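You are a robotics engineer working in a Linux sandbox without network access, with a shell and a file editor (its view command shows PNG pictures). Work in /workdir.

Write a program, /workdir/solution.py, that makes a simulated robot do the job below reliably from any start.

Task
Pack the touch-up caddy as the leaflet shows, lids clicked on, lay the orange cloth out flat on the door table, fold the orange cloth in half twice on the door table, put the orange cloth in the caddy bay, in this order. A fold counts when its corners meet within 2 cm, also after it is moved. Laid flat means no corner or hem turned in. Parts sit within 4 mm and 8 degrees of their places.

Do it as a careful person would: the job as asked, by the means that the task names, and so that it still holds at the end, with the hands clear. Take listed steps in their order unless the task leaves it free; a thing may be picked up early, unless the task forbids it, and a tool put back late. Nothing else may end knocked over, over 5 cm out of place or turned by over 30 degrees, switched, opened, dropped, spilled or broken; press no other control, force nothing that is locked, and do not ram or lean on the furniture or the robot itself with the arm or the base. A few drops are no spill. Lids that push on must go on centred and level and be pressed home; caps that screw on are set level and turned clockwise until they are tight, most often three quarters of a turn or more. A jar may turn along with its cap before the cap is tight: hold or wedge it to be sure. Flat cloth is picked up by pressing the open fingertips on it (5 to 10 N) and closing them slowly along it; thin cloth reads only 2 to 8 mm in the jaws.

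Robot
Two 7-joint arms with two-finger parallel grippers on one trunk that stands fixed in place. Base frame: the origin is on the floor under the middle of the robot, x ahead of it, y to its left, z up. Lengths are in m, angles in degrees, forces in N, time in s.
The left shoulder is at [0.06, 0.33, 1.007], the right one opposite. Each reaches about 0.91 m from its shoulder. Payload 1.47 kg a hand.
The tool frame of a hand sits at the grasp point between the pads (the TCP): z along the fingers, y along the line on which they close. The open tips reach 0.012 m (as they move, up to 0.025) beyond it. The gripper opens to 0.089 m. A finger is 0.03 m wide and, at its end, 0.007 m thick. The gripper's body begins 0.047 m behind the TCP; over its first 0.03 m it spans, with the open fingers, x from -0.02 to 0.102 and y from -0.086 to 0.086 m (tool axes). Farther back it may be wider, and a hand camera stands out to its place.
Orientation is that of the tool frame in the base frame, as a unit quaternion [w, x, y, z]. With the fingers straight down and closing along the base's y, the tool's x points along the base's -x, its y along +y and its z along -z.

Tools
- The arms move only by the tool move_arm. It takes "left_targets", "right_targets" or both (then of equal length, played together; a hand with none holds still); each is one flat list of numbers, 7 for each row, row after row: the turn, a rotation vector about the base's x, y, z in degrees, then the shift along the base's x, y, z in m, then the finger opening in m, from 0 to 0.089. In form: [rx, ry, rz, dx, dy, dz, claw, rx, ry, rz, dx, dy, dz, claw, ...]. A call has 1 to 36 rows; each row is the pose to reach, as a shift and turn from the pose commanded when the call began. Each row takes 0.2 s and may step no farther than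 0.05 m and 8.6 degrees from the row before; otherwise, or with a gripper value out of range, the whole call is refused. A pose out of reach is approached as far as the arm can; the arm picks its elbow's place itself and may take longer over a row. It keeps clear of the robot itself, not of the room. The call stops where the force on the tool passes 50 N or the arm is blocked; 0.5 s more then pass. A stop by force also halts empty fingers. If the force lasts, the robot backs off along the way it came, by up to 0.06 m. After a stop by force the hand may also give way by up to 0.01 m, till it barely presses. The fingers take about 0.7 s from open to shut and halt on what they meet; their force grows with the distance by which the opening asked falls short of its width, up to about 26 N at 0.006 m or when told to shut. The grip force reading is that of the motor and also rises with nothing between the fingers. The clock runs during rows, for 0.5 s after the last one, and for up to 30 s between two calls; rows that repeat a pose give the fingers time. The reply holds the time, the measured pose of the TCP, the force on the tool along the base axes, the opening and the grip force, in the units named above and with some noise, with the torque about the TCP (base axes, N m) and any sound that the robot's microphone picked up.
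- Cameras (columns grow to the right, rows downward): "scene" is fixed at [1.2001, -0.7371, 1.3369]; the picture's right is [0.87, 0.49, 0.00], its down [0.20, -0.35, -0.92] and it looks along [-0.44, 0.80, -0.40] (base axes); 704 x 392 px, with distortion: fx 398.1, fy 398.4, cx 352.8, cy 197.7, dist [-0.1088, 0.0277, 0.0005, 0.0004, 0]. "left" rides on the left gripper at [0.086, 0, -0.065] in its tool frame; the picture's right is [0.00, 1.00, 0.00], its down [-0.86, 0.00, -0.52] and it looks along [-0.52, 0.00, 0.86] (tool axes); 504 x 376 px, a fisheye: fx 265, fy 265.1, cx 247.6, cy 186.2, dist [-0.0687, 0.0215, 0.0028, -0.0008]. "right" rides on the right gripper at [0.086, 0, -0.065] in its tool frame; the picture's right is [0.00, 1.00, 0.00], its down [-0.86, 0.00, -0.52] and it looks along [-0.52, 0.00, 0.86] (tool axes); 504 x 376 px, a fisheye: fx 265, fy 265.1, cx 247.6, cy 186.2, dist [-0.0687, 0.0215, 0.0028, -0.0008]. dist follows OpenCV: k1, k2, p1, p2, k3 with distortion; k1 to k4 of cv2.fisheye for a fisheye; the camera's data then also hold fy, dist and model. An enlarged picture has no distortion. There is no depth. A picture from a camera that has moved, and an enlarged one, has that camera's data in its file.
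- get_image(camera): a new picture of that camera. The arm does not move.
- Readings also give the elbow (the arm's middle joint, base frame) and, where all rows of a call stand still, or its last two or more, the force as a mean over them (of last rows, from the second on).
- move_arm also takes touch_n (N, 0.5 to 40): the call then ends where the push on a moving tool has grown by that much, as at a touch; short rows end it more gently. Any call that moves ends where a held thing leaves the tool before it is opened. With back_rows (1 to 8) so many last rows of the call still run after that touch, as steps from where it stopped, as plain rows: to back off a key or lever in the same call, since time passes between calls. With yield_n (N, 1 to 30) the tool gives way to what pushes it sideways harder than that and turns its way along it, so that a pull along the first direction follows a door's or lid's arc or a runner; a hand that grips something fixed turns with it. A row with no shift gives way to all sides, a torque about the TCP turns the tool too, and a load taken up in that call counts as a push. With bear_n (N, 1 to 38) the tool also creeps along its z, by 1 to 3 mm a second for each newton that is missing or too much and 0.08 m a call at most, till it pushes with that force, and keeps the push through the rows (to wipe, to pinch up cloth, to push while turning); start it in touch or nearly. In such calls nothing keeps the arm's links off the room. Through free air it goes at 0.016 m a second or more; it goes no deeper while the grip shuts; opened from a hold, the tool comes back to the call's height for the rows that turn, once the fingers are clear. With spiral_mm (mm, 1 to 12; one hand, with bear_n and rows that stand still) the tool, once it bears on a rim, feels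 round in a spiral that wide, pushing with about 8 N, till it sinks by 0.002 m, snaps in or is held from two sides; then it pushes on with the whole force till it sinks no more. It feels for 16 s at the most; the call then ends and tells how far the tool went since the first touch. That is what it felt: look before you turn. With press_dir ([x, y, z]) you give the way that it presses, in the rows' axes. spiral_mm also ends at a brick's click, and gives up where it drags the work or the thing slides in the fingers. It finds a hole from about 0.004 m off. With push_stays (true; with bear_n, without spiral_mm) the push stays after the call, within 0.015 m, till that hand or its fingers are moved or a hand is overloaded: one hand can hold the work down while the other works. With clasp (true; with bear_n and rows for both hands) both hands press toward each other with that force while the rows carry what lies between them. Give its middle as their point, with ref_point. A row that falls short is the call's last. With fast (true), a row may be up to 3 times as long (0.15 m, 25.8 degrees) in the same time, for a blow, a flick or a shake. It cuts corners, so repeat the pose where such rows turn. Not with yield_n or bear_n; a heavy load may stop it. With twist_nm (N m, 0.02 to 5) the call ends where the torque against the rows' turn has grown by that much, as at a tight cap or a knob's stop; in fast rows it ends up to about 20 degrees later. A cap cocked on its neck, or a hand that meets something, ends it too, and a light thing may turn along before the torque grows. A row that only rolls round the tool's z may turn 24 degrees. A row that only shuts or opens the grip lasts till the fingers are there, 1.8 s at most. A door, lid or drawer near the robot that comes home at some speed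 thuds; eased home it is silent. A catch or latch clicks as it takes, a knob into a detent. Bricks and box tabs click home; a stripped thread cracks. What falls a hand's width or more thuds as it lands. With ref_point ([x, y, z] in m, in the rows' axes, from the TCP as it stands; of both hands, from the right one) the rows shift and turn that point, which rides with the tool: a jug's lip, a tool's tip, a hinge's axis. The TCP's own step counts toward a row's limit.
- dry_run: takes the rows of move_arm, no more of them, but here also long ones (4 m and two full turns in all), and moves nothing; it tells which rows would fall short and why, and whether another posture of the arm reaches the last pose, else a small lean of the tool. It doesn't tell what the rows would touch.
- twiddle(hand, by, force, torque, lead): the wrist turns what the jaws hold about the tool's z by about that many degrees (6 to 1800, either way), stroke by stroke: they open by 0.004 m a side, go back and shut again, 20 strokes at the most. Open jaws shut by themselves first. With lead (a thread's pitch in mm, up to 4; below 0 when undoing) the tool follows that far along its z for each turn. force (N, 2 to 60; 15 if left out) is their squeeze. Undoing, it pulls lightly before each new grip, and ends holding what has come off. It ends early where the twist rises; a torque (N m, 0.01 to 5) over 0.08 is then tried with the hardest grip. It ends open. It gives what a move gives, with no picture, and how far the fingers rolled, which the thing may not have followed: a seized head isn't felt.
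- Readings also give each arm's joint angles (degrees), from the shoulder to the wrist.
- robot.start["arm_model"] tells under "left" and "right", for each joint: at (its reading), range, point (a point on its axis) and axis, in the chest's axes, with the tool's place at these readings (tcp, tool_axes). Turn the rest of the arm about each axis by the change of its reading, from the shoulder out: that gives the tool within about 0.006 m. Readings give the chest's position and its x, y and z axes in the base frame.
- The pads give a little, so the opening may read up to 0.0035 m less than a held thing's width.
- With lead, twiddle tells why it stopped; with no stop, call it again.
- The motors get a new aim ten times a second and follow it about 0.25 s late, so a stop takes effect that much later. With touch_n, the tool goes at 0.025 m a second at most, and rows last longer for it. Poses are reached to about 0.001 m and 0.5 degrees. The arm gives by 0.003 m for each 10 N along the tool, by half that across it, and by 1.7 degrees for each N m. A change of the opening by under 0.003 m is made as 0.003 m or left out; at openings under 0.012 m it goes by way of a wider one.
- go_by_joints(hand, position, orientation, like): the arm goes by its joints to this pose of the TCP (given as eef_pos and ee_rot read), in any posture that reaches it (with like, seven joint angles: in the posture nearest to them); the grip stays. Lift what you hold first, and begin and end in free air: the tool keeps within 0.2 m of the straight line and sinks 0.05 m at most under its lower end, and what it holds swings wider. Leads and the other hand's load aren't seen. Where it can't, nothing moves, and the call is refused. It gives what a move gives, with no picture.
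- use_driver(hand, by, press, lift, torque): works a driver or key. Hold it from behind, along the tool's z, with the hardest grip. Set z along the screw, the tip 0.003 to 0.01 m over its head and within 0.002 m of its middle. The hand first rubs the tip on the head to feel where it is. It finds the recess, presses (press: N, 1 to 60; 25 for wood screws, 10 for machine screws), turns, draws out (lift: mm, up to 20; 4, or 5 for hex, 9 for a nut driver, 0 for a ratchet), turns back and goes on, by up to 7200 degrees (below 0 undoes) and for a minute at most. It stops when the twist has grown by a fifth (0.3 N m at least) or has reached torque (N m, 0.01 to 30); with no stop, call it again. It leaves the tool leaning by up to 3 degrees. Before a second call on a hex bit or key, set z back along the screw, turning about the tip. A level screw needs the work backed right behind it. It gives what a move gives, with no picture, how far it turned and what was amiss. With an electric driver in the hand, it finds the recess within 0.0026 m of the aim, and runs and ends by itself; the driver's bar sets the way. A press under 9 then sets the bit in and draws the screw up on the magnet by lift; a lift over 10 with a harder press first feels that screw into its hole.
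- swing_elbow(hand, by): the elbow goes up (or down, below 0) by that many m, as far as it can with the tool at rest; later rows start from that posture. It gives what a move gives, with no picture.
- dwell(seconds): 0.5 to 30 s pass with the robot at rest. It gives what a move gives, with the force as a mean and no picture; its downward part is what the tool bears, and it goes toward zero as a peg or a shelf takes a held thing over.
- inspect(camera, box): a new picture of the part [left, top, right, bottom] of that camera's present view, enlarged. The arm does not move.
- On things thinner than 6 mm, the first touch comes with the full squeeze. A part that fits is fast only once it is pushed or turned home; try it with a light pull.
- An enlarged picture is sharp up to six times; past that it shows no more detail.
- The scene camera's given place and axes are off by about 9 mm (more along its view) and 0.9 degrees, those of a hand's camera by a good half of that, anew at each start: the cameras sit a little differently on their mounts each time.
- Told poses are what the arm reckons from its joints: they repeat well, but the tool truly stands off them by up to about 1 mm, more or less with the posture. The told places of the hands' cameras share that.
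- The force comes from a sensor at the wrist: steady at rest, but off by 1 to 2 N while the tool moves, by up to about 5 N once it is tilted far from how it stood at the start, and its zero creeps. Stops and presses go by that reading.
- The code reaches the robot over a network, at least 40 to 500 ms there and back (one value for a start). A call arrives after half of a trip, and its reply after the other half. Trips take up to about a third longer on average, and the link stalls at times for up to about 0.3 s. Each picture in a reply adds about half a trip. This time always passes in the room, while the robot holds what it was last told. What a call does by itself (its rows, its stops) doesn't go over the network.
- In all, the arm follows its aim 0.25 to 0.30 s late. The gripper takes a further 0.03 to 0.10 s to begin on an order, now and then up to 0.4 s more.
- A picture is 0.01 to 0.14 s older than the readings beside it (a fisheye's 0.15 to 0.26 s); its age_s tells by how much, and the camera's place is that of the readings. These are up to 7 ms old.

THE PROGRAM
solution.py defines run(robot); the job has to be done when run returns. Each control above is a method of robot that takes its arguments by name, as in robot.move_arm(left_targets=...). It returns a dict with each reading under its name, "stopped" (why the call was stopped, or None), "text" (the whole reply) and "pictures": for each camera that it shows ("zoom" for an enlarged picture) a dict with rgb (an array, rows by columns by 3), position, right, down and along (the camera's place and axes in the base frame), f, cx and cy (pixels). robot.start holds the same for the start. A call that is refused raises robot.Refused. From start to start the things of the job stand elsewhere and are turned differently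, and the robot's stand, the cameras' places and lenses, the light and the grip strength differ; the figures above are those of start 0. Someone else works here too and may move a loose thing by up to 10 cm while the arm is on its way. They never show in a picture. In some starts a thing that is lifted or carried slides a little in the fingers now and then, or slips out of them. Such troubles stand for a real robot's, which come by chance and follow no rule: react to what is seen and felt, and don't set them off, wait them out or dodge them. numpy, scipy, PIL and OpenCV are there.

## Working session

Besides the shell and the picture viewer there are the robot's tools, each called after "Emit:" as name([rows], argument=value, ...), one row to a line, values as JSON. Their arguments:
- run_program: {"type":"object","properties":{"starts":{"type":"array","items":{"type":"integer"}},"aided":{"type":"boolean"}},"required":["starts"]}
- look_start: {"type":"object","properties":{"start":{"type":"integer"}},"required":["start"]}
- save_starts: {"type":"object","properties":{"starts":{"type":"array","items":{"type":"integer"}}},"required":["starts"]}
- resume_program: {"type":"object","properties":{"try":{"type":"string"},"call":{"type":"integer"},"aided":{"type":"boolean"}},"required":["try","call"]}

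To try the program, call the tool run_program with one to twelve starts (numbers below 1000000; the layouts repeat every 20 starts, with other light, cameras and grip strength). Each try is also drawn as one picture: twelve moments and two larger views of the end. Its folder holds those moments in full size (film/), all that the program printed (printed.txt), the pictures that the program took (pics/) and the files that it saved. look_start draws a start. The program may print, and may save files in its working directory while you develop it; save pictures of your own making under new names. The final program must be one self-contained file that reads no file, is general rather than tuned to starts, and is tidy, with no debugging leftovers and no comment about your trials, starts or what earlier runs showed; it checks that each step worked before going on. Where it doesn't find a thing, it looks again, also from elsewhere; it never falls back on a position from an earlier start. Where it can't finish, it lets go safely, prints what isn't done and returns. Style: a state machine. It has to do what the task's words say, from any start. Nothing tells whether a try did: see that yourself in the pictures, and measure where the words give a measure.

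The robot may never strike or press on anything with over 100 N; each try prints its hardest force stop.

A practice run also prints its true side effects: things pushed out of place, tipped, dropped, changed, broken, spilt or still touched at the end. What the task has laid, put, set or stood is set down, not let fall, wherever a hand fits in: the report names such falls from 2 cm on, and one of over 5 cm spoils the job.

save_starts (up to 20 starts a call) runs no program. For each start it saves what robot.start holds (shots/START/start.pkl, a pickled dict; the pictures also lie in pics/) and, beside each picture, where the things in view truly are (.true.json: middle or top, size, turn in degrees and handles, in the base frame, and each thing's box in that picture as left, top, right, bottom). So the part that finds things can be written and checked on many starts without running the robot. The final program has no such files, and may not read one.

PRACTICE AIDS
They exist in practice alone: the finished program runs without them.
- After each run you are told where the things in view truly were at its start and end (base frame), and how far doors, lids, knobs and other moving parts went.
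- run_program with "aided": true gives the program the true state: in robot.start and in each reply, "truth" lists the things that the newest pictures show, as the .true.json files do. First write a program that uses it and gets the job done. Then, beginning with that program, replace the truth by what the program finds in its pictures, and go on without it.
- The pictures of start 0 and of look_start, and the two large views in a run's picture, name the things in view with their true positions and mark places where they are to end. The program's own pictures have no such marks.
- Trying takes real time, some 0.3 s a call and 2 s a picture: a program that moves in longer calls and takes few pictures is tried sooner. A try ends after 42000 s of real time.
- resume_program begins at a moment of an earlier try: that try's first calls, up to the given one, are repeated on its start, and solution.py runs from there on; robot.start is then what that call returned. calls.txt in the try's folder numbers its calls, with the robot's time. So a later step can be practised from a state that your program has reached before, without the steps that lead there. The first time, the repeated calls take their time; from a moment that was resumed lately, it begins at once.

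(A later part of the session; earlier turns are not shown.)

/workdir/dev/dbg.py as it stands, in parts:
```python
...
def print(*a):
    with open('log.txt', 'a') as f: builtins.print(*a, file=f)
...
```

```bash
cd /workdir; cat dev/rows.py dev/sheet.py dev/x4.py dev/x5.py tmp/fake.py tmp/t4.py; ls runs | tail -30; for s in 21 22 25 30; do echo == $s; grep -E "^SEE|^taut|^pinch|ERROR|!move" runs/023_start$s/log.txt | cut -c1-230; done
```

```text
import sys,glob,cv2,numpy as np
run,w,sl=sys.argv[1],int(sys.argv[2]),sys.argv[3]; h=int(w*0.86); rows=[]
for s in sys.argv[4:]:
    fs=eval('sorted(glob.glob("runs/%s_start%s/see*.png"))[%s]'%(run,s,sl)); ims=[cv2.resize(cv2.imread(f),(w,h),interpolation=cv2.INTER_AREA) for f in fs]
    for i,f in zip(ims,fs): cv2.putText(i,s+'.'+f[-6:-4],(2,12),0,0.45,(0,255,255))
    rows.append(np.hstack(ims) if ims else np.zeros((h,w,3),np.uint8))
W=max(r.shape[1] for r in rows); cv2.imwrite('tmp/z.png',np.vstack([np.pad(r,((0,0),(0,W-r.shape[1]),(0,0))) for r in rows]))
import sys,glob
from PIL import Image, ImageDraw
def sheet(fs,out='/workdir/tmp/z.png',cols=3,w=504,h=None):
    ims=[Image.open(f).convert('RGB') for f in fs]
    ims=[im.resize((w,int(im.height*w/im.width)),Image.LANCZOS) if im.width!=w else im for im in ims]
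    rows=[ims[i:i+cols] for i in range(0,len(ims),cols)]
    H=sum(max(i.height for i in r) for r in rows)
    W=Image.new('RGB',(w*min(cols,len(ims)),H)); y=0;k=0
    for r in rows:
        for j,im in enumerate(r):
            W.paste(im,(j*w,y)); ImageDraw.Draw(W).text((j*w+3,y+2),fs[k].split('/')[-1][:-4],fill=(255,255,0)); k+=1
        y+=max(i.height for i in r)
    W.save(out)
if __name__=='__main__':
    cols=int(sys.argv[1]); w=int(sys.argv[2]); sheet(sys.argv[3:],cols=cols,w=w)
def dbg_first(job, state):
    job.wood = np.array([0.18678, 0.25541, 4.6655]); job.eye.mount = np.array([0.0020925, -0.0046335, 0.0060855, -0.0023327, -0.0030777, 0.0024285])
    job.rack = np.array([0.655, 0.68, 0]); job.standing.home = np.array([0.508, 0.084, 2]); job.standing.pose = np.array([0.921, 0.1, 0])
    job.folding.see_in_room()
    return job.folding.fold_first
def dbg_hook(job, state):
    global BAY_FLOOR
    if state.__name__ == 'stow': BAY_FLOOR = TABLE; job.rack = np.array([0.665, 0.40, 0])
    if state.__name__ in ('look_at_cloth', 'bring_back'): raise SystemExit
def dbg_first(job, state):
    job.wood = np.array([0.18678, 0.25541, 4.6655]); job.eye.mount = np.array([0.0020925, -0.0046335, 0.0060855, -0.0023327, -0.0030777, 0.0024285])
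    job.rack = np.array([0.655, 0.68, 0]); job.standing.home = np.array([0.508, 0.084, 2]); job.standing.pose = np.array([0.921, 0.1, 0])
    return job.folding.check_second_fold
def dbg_hook(job, state):
    global BAY_FLOOR
    if state.__name__ == 'stow': BAY_FLOOR = TABLE; job.rack = np.array([0.665, 0.40, 0])
    if state.__name__ in ('look_at_cloth', 'bring_back') or (state.__name__ == 'check_second_fold' and job.folding.lays): raise SystemExit
import sys,glob,json,pickle,os; exec(open('/workdir/solution.py').read())
def dbg(*a): print(*a)
class FakeRobot:
    Refused=KeyError
    def __init__(s):
        s.start=pickle.load(open('/workdir/shots/0/start.pkl','rb')); s.st=dict(s.start); s.st['stopped']=None; s.t=0
    def move_arm(s,**kw):
        for side in ('left','right'):
            if side+'_targets' in kw:
                rows=np.reshape(kw[side+'_targets'],(-1,7)); d=np.diff(np.vstack([np.zeros(7),rows]),axis=0); assert np.linalg.norm(d[:,3:6],axis=1).max()<0.05
                Rs=Rot.from_rotvec(np.vstack([np.zeros(3),rows[:,:3]]),degrees=True); assert np.degrees((Rs[1:]*Rs[:-1].inv()).magnitude()).max()<8.6
                r=rows[-1]; w,x,y,z=s.st[side+'_ee_rot']; x,y,z,w=(Rot.from_rotvec(r[:3],degrees=True)*Rot.from_quat([x,y,z,w])).as_quat()
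                s.st[side+'_ee_rot']=[w,x,y,z]; s.st[side+'_eef_pos']=np.array(s.st[side+'_eef_pos'])+r[3:6]; s.st[side+'_width']=max(r[6],0.002); n=len(rows)
        s.st['time_s']+=n*0.2+0.7; return dict(s.st)
    def go_by_joints(s,hand,position,orientation,like): s.st[hand+'_eef_pos']=position; s.st[hand+'_ee_rot']=orientation; return dict(s.st)
    def inspect(s,**k): return {'pictures':{'zoom':dict(s.start['pictures']['left'])}}
def outline(f,wy=0.119):
    im=cv2.imread('/workdir/'+f)[...,::-1].astype(np.float32); o=Map.__new__(Map); o.cell=0.001; o.origin=np.array([0.84,wy+0.28]); rows,cols=np.indices(im.shape[:2]); o.grid=o.xy(np.dstack([cols,rows])); o.rgb=im; o.seen=im.max(2)>0
    return Outline(o,cloth_mask(o,np.median(tints(im[50:,:60].reshape(-1,3)),0)))
os.chdir('/workdir/tmp')
exec(open('/workdir/tmp/fake.py').read())
sys.path.insert(0,'/workdir/dev'); import kin
def mk(c,ang,a,b):
    o=Map.__new__(Map); o.cell=0.001; o.origin=np.array(c)+0.25; rows,cols=np.indices((500,500)); o.grid=o.xy(np.dstack([cols,rows])); q=abs(turned(o.grid-c,-ang)); m=((q[...,0]<a/2)&(q[...,1]<b/2)).astype(np.uint8); return Outline(o,m)
Y=0.119
seq=iter([mk((.605,Y),0,.315,.315),mk((.583,Y-.015),30,.315,.158),mk((.495,Y-.03),0,.16,.16),mk((.54,.4),0,.16,.16)])
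def see(s,*a):
    s.outline=next(seq); o=s.outline; print('see',o.share,o.sides,o.gaps); s.rig.move({s.left:[(*s.eye.pose([0.52, Y, 1.36], 0, 26), WIDE)],s.right:[(*s.right_rest,WIDE)]}); return o
Folding.see=see
def dbg_shot(*a): pass
st=pickle.load(open('/workdir/shots/4/start.pkl','rb')); K={s:kin.Arm(st,s) for s in('left','right')}; Q={'left':np.radians([-30,0,0,80,15,60,-35]),'right':np.radians([10,-30,0,100,0,70,10])}
cloud=stand_cloud(np.array([0.921,0.1,0])); tbl=at(np.mgrid[0.4:0.8:0.004,-.1:.6:0.01].reshape(2,-1).T,TABLE); tbl=np.vstack([tbl]+[tbl[:70]-[0,0,d] for d in np.arange(0,.04,.004)])
def dbg_move(rig,tracks,first,options):
    for a,t in tracks.items():
        part=t[first:first+36]; worst=0; qs=[]
        for p,R,c in part[::2]+part[-1:]:
            q,e=K[a.side].ik(p,R,Q[a.side]); Q[a.side]=q; worst=max(worst,e); qs.append(np.degrees(q))
        print('  ',a.side,len(part),'stand %.3f'%min(clearance(p,R,c,cloud) for p,R,c in part),'table %.4f'%min(clearance(p,R,c,tbl) for p,R,c in part),'ik %.4f'%worst,np.round(qs[-1]),np.round(np.min(qs,0))[[3,6]],np.round(np.max(qs,0))[[3,6]])
rb=FakeRobot(); rb.go_by_joints('left',[.5,.1,1.27],[0,1,0,0],0); rb.go_by_joints('right',[.42,-.3,1.17],[0,1,0,0],0); rb.start.update(rb.st); print(np.degrees(K['left'].rng).T); run(rb)
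013_start7
013_start8
013_start9
014_start4
015_start4
016_start4
017_start4
018_start14
018_start16
018_start2
018_start3
018_start7
018_start9
019_start4
020_start4
021_start4
022_start4
023_start21
023_start22
023_start23
023_start25
023_start26
023_start29
023_start30
023_start32
023_start35
023_start37
023_start39
023_start40
024_start29
== 21
  !move 120.1 {'left': array([ 0.,  0., -0.])} ['stopped in row 11 (left hand): the held thing left the tool; the commanded pose is now the measured one']
  !move 170.8 {'left': array([-114.,  -42.,   55.])} ['stopped in row 6 (left hand): the held thing left the tool; the commanded pose is now the measured one']
ERROR Traceback (most recent call last):
SEE 0 find_heap None t 201.8 share 0.204 sides [139. 169. 129. 126.] gaps [21. 15. 17. 15.] 0.2 d [ 98. 116. 114.  83. 187. 151.] z [ 1.  1. 44. 12.]
pinch None [([0.673, 0.392], -48, np.float64(0.0), 0.0035)]
  !move 217.9 {'left': array([1., 0., 6.])} []
  !move 220.8 {'left': array([-10.,  -0., -44.])} []
SEE 1 find_heap one hand t 224.3 share 0.229 sides [262.  95. 238.  82.] gaps [18.  1. 12. 15.] 0.26 d [ 34. 243. 203. 219. 185.  60.] z [1. 9. 8. 1.]
SEE 2 look_at_cloth one hand t 247.9 share 0.258 sides [288.  93. 265.  86.] gaps [17.  2. 21. 11.] 0.26 d [ 34. 243. 203. 219. 185.  60.] z [1. 9. 8. 1.]
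pinch None [([0.659, 0.443], 40, np.float64(0.0), 0.0019)]
SEE 3 look_at_cloth one hand t 270.2 share 0.352 sides [205. 270.  94. 307.] gaps [ 4. 15. 23. 59.] 0.35 d [105. 346.  79. 247.  32. 272.] z [ 1.  9.  1. 22.]
pinch None [([0.663, 0.232], -16, np.float64(0.0), 0.0016), ([0.582, -0.046], -16, np.float64(0.0), 0.0019)]
taut diagonal True 0.376 0.0016 0.0019
SEE 4 look_at_cloth diagonal t 294.4 share 0.527 sides [216. 441. 286. 223.] gaps [ 26.  15.  15. 141.] 0.54 d [250. 448. 310. 290.  60. 282.] z [1. 5. 1. 1.]
pinch None [([0.521, 0.295], 35, np.float64(0.0), 0.0019), ([0.662, 0.094], 35, np.float64(10.0), 0.0019)]
taut hem False 0.223 0.0019 0.0019
SEE 5 look_at_cloth hem t 319.0 share 1.000 sides [310. 303. 307. 316.] gaps [6. 0. 5. 7.] 0.97 d [309. 444. 311. 306. 429. 308.] z [1. 3. 2. 1.]
pinch None [([0.466, 0.229], 1, np.float64(0.0), 0.0019), ([0.469, -0.015], 1, np.float64(0.0), 0.0019)]
taut square True 0.218 0.0019 0.0019
SEE 6 look_at_cloth square t 340.5 share 0.940 sides [283. 307. 293. 316.] gaps [1. 8. 6. 5.] 0.91 d [285. 431. 307. 306. 418. 302.] z [1. 1. 1. 1.]
pinch None [([0.695, 0.255], 4, np.float64(0.0), 0.0019), ([0.712, -0.001], 4, np.float64(12.0), 0.0019)]
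taut square False 0.223 0.0019 0.0019
SEE 7 look_at_cloth square t 364.6 share 1.008 sides [312. 306. 307. 315.] gaps [2. 4. 5. 4.] 0.98 d [311. 446. 314. 312. 436. 310.] z [1. 2. 2. 1.]
pinch None [([0.606, 0.254], 91, np.float64(0.0), 0.0019), ([0.609, -0.029], 91, np.float64(0.0), 0.0019)]
SEE 9 check_first_fold None t 387.0 share 0.519 sides [314. 156. 314. 158.] gaps [3. 7. 4. 1.] 0.51 d [  3. 302. 313. 299. 310.  11.] z [2. 1. 9. 8.]
  !move 392.5 {'left': array([ 0.,  1., 77.]), 'right': array([-13., -19.,  86.])} []
SEE 10 check_first_fold None t 397.4 share 0.518 sides [314. 156. 313. 157.] gaps [2. 7. 4. 1.] 0.51 d [  3. 302. 313. 299. 310.  11.] z [2. 1. 9. 8.]
  !move 402.0 {'left': array([ 0., -0., 77.]), 'right': array([-13., -18.,  86.])} []
SEE 11 check_first_fold None t 406.9 share 0.519 sides [314. 157. 314. 158.] gaps [2. 8. 4. 1.] 0.51 d [  3. 302. 313. 299. 310.  11.] z [2. 1. 9. 8.]
  !move 411.6 {'left': array([-0., -0., 77.]), 'right': array([-12., -19.,  85.])} []
SEE 12 check_first_fold None t 416.6 share 0.518 sides [314. 156. 313. 157.] gaps [3. 8. 4. 1.] 0.51 d [  3. 302. 313. 299. 310.  11.] z [2. 1. 9. 8.]
  !move 421.2 {'left': array([-0.,  0., 77.]), 'right': array([-11., -17.,  85.])} []
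SEE 13 check_first_fold None t 426.1 share 0.519 sides [314. 157. 314. 157.] gaps [2. 8. 4. 1.] 0.51 d [  3. 302. 313. 299. 310.  11.] z [2. 1. 9. 8.]
  !move 430.8 {'left': array([-1., -0., 77.]), 'right': array([-12., -19.,  86.])} []
ERROR Traceback (most recent call last):
== 22
  !move 126.9 {'left': array([-84., -31.,  54.])} ['stopped in row 7 (left hand): the held thing left the tool; the commanded pose is now the measured one']
ERROR Traceback (most recent call last):
SEE 0 find_heap None t 198.6 share 0.257 sides [176. 115. 202. 149.] gaps [26. 15.  8. 24.] 0.26 d [ 82.  97. 117.  81. 198. 190.] z [ 1.  4. 31. 12.]
pinch None [([0.76, 0.282], 67, np.float64(10.0), 0.0031)]
  !move 221.6 {'left': array([-10.,   1., -49.])} []
SEE 1 find_heap one hand t 224.9 share 0.221 sides [105. 237.  94. 197.] gaps [39. 13. 18.  2.] 0.22 d [ 74. 181. 187. 188. 190.  19.] z [ 1.  1.  1. 18.]
SEE 2 look_at_cloth one hand t 252.4 share 0.227 sides [104. 239. 102. 193.] gaps [31. 15. 21.  1.] 0.22 d [ 74. 181. 187. 188. 190.  19.] z [ 1.  1.  1. 18.]
pinch None [([0.718, 0.491], -85, np.float64(0.0), 0.0023)]
  !move 274.7 {'left': array([ -1.,  10., -49.])} []
SEE 3 look_at_cloth one hand t 277.6 share 0.411 sides [316. 154. 262. 124.] gaps [16.  9.  0. 16.] 0.41 d [ 48. 282. 190. 305. 187. 166.] z [1. 1. 2. 2.]
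pinch None [([0.56, 0.122], -9, np.float64(0.0), 0.0021), ([0.524, -0.099], -9, np.float64(0.0), 0.0021)]
taut hem True 0.356 0.0021 0.0021
SEE 4 look_at_cloth hem t 302.9 share 0.450 sides [412. 185. 263. 206.] gaps [ 27. 123.  15.  15.] 0.45 d [114. 406. 240. 296. 141. 251.] z [1. 1. 1. 3.]
pinch None [([0.473, 0.244], 2, np.float64(0.0), 0.0023), ([0.484, -0.112], 2, np.float64(0.0), 0.0021)]
taut diagonal True 0.345 0.0023 0.0021
SEE 5 look_at_cloth diagonal t 327.2 share 0.474 sides [416. 203. 268. 215.] gaps [ 27. 135.  15.  15.] 0.47 d [140. 420. 253. 294. 126. 272.] z [3. 1. 8. 1.]
pinch None [([0.623, 0.034], -41, np.float64(0.0), 0.0021), ([0.484, -0.124], -41, np.float64(0.0), 0.0016)]
taut hem False 0.191 0.0021 0.0016
SEE 6 look_at_cloth hem t 354.4 share 0.902 sides [299. 318. 301. 271.] gaps [ 9.  4. 10. 30.] 0.87 d [307. 430. 282. 288. 334. 219.] z [17.  1.  1.  1.]
pinch None [([0.466, 0.201], 5, np.float64(0.0), 0.0016), ([0.49, -0.056], 5, np.float64(0.0), 0.0021)]
taut square True 0.238 0.0016 0.0021
SEE 7 look_at_cloth square t 377.6 share 0.938 sides [309. 274. 312. 311.] gaps [ 4.  2. 36. 11.] 0.9 d [302. 414. 263. 277. 373. 273.] z [12.  1.  1.  3.]
pinch None [([0.435, 0.177], 1, np.float64(0.0), 0.0021), ([0.441, -0.072], 1, np.float64(0.0), 0.0021)]
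taut square True 0.222 0.0021 0.0021
SEE 8 look_at_cloth square t 401.2 share 0.936 sides [306. 282. 311. 301.] gaps [ 4.  3. 31.  3.] 0.92 d [312. 429. 268. 288. 378. 276.] z [5. 2. 1. 4.]
pinch None [([0.697, 0.153], 1, np.float64(0.0), 0.0021), ([0.701, -0.076], 1, np.float64(2.0), 0.0021)]
taut square False 0.205 0.0021 0.0021
SEE 9 look_at_cloth square t 428.7 share 0.992 sides [304. 307. 315. 307.] gaps [ 3.  7. 23.  3.] 0.96 d [311. 442. 276. 311. 389. 283.] z [6. 1. 1. 1.]
pinch None [([0.485, 0.21], -3, np.float64(0.0), 0.0021), ([0.473, -0.035], -3, np.float64(0.0), 0.0021)]
taut square True 0.223 0.0021 0.0021
SEE 10 look_at_cloth square t 451.2 share 0.959 sides [308. 295. 310. 298.] gaps [ 1.  8. 24.  5.] 0.93 d [313. 443. 272. 301. 378. 280.] z [5. 2. 1. 1.]
pinch None [([0.699, 0.153], 3, np.float64(0.0), 0.0021), ([0.713, -0.083], 3, np.float64(4.0), 0.0021)]
taut square False 0.206 0.0021 0.0021
SEE 11 look_at_cloth square t 477.1 share 0.867 sides [263. 295. 289. 303.] gaps [3. 5. 8. 9.] 0.84 d [269. 392. 266. 293. 387. 274.] z [1. 1. 1. 1.]
ERROR Traceback (most recent call last):
== 25
  !move 186.5 {'left': array([ -1.,  -0., -13.])} []
  !move 190.5 {'left': array([ -2.,   0., -21.])} []
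  !move 212.3 {'left': array([ -0.,  -0., -14.])} []
  !move 216.4 {'left': array([ -1.,  -0., -21.])} []
  !move 220.6 {'left': array([ -1.,   0., -25.])} []
  !move 247.0 {'left': array([ -0.,  -0., -15.])} []
  !move 251.1 {'left': array([ -1.,  -1., -21.])} []
SEE 0 find_heap None t 276.3 share 0.278 sides [165. 135. 209. 156.] gaps [27.  1. 31. 18.] 0.27 d [ 92.  88. 152.  65. 235. 196.] z [ 1.  8. 30. 32.]
pinch None [([0.724, 0.384], -68, np.float64(0.0), 0.0023)]
  !move 296.1 {'left': array([-10.,   1., -43.])} []
SEE 1 find_heap one hand t 299.4 share 0.213 sides [264. 107. 261.  70.] gaps [17. 47. 15. 23.] 0.22 d [ 50. 197. 158. 232. 195.  48.] z [ 1. 39.  4.  1.]
SEE 2 look_at_cloth one hand t 325.5 share 0.222 sides [107. 256.  77. 286.] gaps [51. 15.  7. 18.] 0.22 d [ 50. 197. 158. 232. 195.  48.] z [ 1. 39.  4.  1.]
pinch None [([0.686, 0.415], -30, np.float64(0.0), 0.002)]
SEE 3 look_at_cloth one hand t 349.8 share 0.492 sides [343. 160. 266. 181.] gaps [29. 15. 40. 16.] 0.47 d [ 48. 298. 125. 299. 148. 193.] z [ 1. 22.  1.  1.]
pinch None [([0.673, 0.186], -38, np.float64(0.0), 0.0032), ([0.5, -0.035], -38, np.float64(0.0), 0.0023)]
taut diagonal True 0.312 0.0036 0.0023
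SEE 4 look_at_cloth diagonal t 371.8 share 0.586 sides [295. 311. 323. 335.] gaps [193.  29.  16.  23.] 0.57 d [175. 397. 307. 265. 152. 312.] z [1. 0. 1. 5.]
pinch None [([0.479, 0.297], 53, np.float64(0.0), 0.0016), ([0.677, 0.149], 53, np.float64(20.0), 0.002)]
taut hem False 0.278 0.0016 0.002
SEE 5 look_at_cloth hem t 396.4 share 0.969 sides [309. 308. 311. 292.] gaps [ 2. 11. 13. 24.] 0.93 d [272. 426. 302. 288. 399. 307.] z [ 1. 23.  4.  1.]
pinch None [([0.549, 0.265], -23, np.float64(0.0), 0.0023), ([0.457, 0.051], -23, np.float64(0.0), 0.0023)]
taut square True 0.208 0.0023 0.0023
SEE 6 look_at_cloth square t 418.9 share 0.965 sides [310. 314. 299. 302.] gaps [24.  3.  8. 12.] 0.92 d [285. 434. 311. 299. 402. 288.] z [1. 1. 2. 1.]
pinch None [([0.719, 0.272], -1, np.float64(0.0), 0.002), ([0.713, 0.03], -1, np.float64(18.0), 0.002)]
taut square False 0.208 0.002 0.002
SEE 7 look_at_cloth square t 443.9 share 0.928 sides [310. 299. 282. 317.] gaps [26. 22.  6. 11.] 0.9 d [294. 380. 306. 232. 399. 275.] z [ 1. 17.  1.  2.]
  !move 450.7 {'left': array([-0., -0., -7.]), 'right': array([ 0., -0., -7.])} ['stopped in row 16 (right hand): the held thing left the tool; the commanded pose is now the measured one']
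pinch stopped in row 16 (right hand): the held thing left the tool; the commanded pose is now the measured one [([0.48, 0.208], 6, np.float64(0.0), 0.002), ([0.5, 0.005], 6, np.float64(0.0), 0.0)]
SEE 8 look_at_cloth None t 457.2 share 0.923 sides [308. 302. 279. 312.] gaps [23. 18.  6. 10.] 0.89 d [295. 383. 305. 236. 397. 272.] z [ 1. 10.  1.  3.]
pinch None [([0.475, 0.202], 5, np.float64(0.0), 0.002), ([0.494, -0.022], 5, np.float64(0.0), 0.002)]
taut square True 0.192 0.002 0.002
SEE 9 look_at_cloth square t 478.6 share 0.913 sides [303. 279. 315. 312.] gaps [30. 26.  8. 24.] 0.88 d [287. 382. 297. 249. 387. 257.] z [2. 3. 1. 2.]
pinch None [([0.711, 0.244], -6, np.float64(0.0), 0.002), ([0.685, 0.005], -6, np.float64(8.0), 0.002)]
taut square False 0.207 0.002 0.002
SEE 10 look_at_cloth square t 504.7 share 0.973 sides [311. 309. 300. 307.] gaps [19.  7. 11.  8.] 0.93 d [297. 431. 306. 292. 402. 284.] z [1. 9. 6. 3.]
pinch None [([0.469, 0.213], 6, np.float64(0.0), 0.002), ([0.495, -0.034], 6, np.float64(0.0), 0.002)]
taut square True 0.224 0.002 0.002
SEE 11 look_at_cloth square t 525.6 share 0.867 sides [256. 305. 287. 310.] gaps [16.  7.  7.  6.] 0.82 d [233. 406. 306. 298. 381. 274.] z [1. 1. 6. 3.]
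ERROR Traceback (most recent call last):
== 30
  !move 191.0 {'left': array([ -1.,  -1., -14.])} []
  !move 195.5 {'left': array([ -1.,  -1., -19.])} []
  !move 217.6 {'left': array([ -1.,   0., -13.])} []
  !move 242.1 {'left': array([ -0.,  -0., -14.])} []
SEE 0 find_heap None t 267.7 share 0.283 sides [183. 110. 233. 157.] gaps [14. 15. 19. 26.] 0.28 d [101. 123. 127.  78. 225. 219.] z [ 1.  3. 36.  1.]
pinch None [([0.667, 0.32], -14, np.float64(0.0), 0.0019)]
  !move 287.0 {'left': array([ -9.,  -0., -35.])} []
SEE 1 find_heap one hand t 290.4 share 0.417 sides [220. 362. 179. 323.] gaps [ 60. 106.  27.   2.] 0.42 d [220. 165. 118.  56. 300. 247.] z [ 1.  1.  4. 12.]
SEE 2 look_at_cloth one hand t 317.6 share 0.418 sides [220. 361. 183. 325.] gaps [ 60. 106.  30.   2.] 0.42 d [220. 165. 118.  56. 300. 247.] z [ 1.  1.  4. 12.]
pinch None [([0.549, 0.407], 88, np.float64(0.0), 0.0019)]
SEE 3 look_at_cloth one hand t 340.9 share 0.667 sides [216. 333. 317. 198.] gaps [ 9. 92. 24. 15.] 0.65 d [244. 276. 204. 218. 304. 162.] z [1. 3. 1. 5.]
pinch None [([0.601, 0.217], -9, np.float64(0.0), 0.0026), ([0.554, -0.063], -9, np.float64(0.0), 0.0026)]
taut diagonal True 0.303 0.0026 0.0026
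SEE 4 look_at_cloth diagonal t 363.2 share 0.520 sides [214. 398. 159. 334.] gaps [ 16.  15.  29. 124.] 0.52 d [146. 125. 304. 253. 352. 228.] z [5. 3. 9. 4.]
pinch None [([0.482, 0.291], 53, np.float64(0.0), 0.0016), ([0.615, 0.188], 53, np.float64(16.0), 0.0019)]
taut hem False 0.222 0.0016 0.0019
SEE 5 look_at_cloth hem t 390.2 share 0.878 sides [326. 309. 292. 245.] gaps [22. 12. 15.  7.] 0.85 d [303. 415. 232. 293. 380. 299.] z [ 1. 20.  2. 10.]
pinch None [([0.502, 0.244], -4, np.float64(0.0), 0.0019), ([0.485, -0.007], -4, np.float64(0.0), 0.0026)]
taut square True 0.207 0.0019 0.0026
SEE 6 look_at_cloth square t 412.4 share 0.900 sides [299. 299. 266. 303.] gaps [ 9. 19.  2.  5.] 0.87 d [311. 405. 307. 264. 421. 288.] z [2. 6. 1. 1.]
pinch None [([0.718, 0.203], -5, np.float64(0.0), 0.0019), ([0.7, -0.002], -5, np.float64(12.0), 0.0019)]
taut square False 0.177 0.0019 0.0019
SEE 7 look_at_cloth square t 436.5 share 0.915 sides [329. 304. 255. 318.] gaps [25. 15. 15.  4.] 0.88 d [306. 341. 305. 286. 423. 200.] z [ 2. 16.  1.  1.]
pinch None [([0.483, 0.241], -4, np.float64(0.0), 0.0019), ([0.466, -0.007], -4, np.float64(0.0), 0.0019)]
taut square True 0.22 0.0019 0.0019
SEE 8 look_at_cloth square t 460.4 share 0.962 sides [313. 311. 302. 292.] gaps [10.  6.  6.  3.] 0.93 d [312. 437. 287. 299. 416. 308.] z [2. 5. 1. 1.]
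pinch None [([0.708, 0.217], 2, np.float64(0.0), 0.0019), ([0.715, -0.024], 2, np.float64(10.0), 0.0019)]
taut square False 0.209 0.0019 0.0019
SEE 9 look_at_cloth square t 485.9 share 1.018 sides [309. 312. 313. 314.] gaps [3. 7. 5. 2.] 0.98 d [311. 442. 309. 308. 436. 314.] z [1. 7. 3. 1.]
pinch None [([0.603, 0.265], 90, np.float64(0.0), 0.0019), ([0.604, -0.021], 90, np.float64(0.0), 0.0019)]
SEE 11 check_first_fold None t 511.0 share 0.519 sides [316. 154. 320. 158.] gaps [11.  5.  3.  2.] 0.51 d [311. 319.   5.  13. 307. 315.] z [ 1.  1. 11.  3.]
  !move 517.0 {'left': array([-0., -0., 78.]), 'right': array([-13., -22.,  88.])} []
SEE 12 check_first_fold None t 522.0 share 0.519 sides [316. 154. 320. 158.] gaps [11.  5.  4.  2.] 0.51 d [311. 319.   5.  13. 307. 315.] z [ 1.  1. 11.  3.]
  !move 526.9 {'left': array([-0., -0., 77.]), 'right': array([-14., -21.,  87.])} []
SEE 13 check_first_fold None t 531.9 share 0.519 sides [316. 154. 320. 158.] gaps [11.  5.  3.  2.] 0.51 d [311. 319.   5.  13. 307. 315.] z [ 1.  1. 11.  3.]
  !move 536.4 {'left': array([ 0.,  0., 77.]), 'right': array([-14., -21.,  87.])} []
ERROR Traceback (most recent call last):
```

```bash
cd /workdir; python dev/rows.py 023 165 0:12 21 22 23 25 26 29 30 32 35 37 39 40; python -c "
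import cv2; print(cv2.imread('/workdir/tmp/z.png').shape)"
```

```text
(1692, 1980, 3)
```

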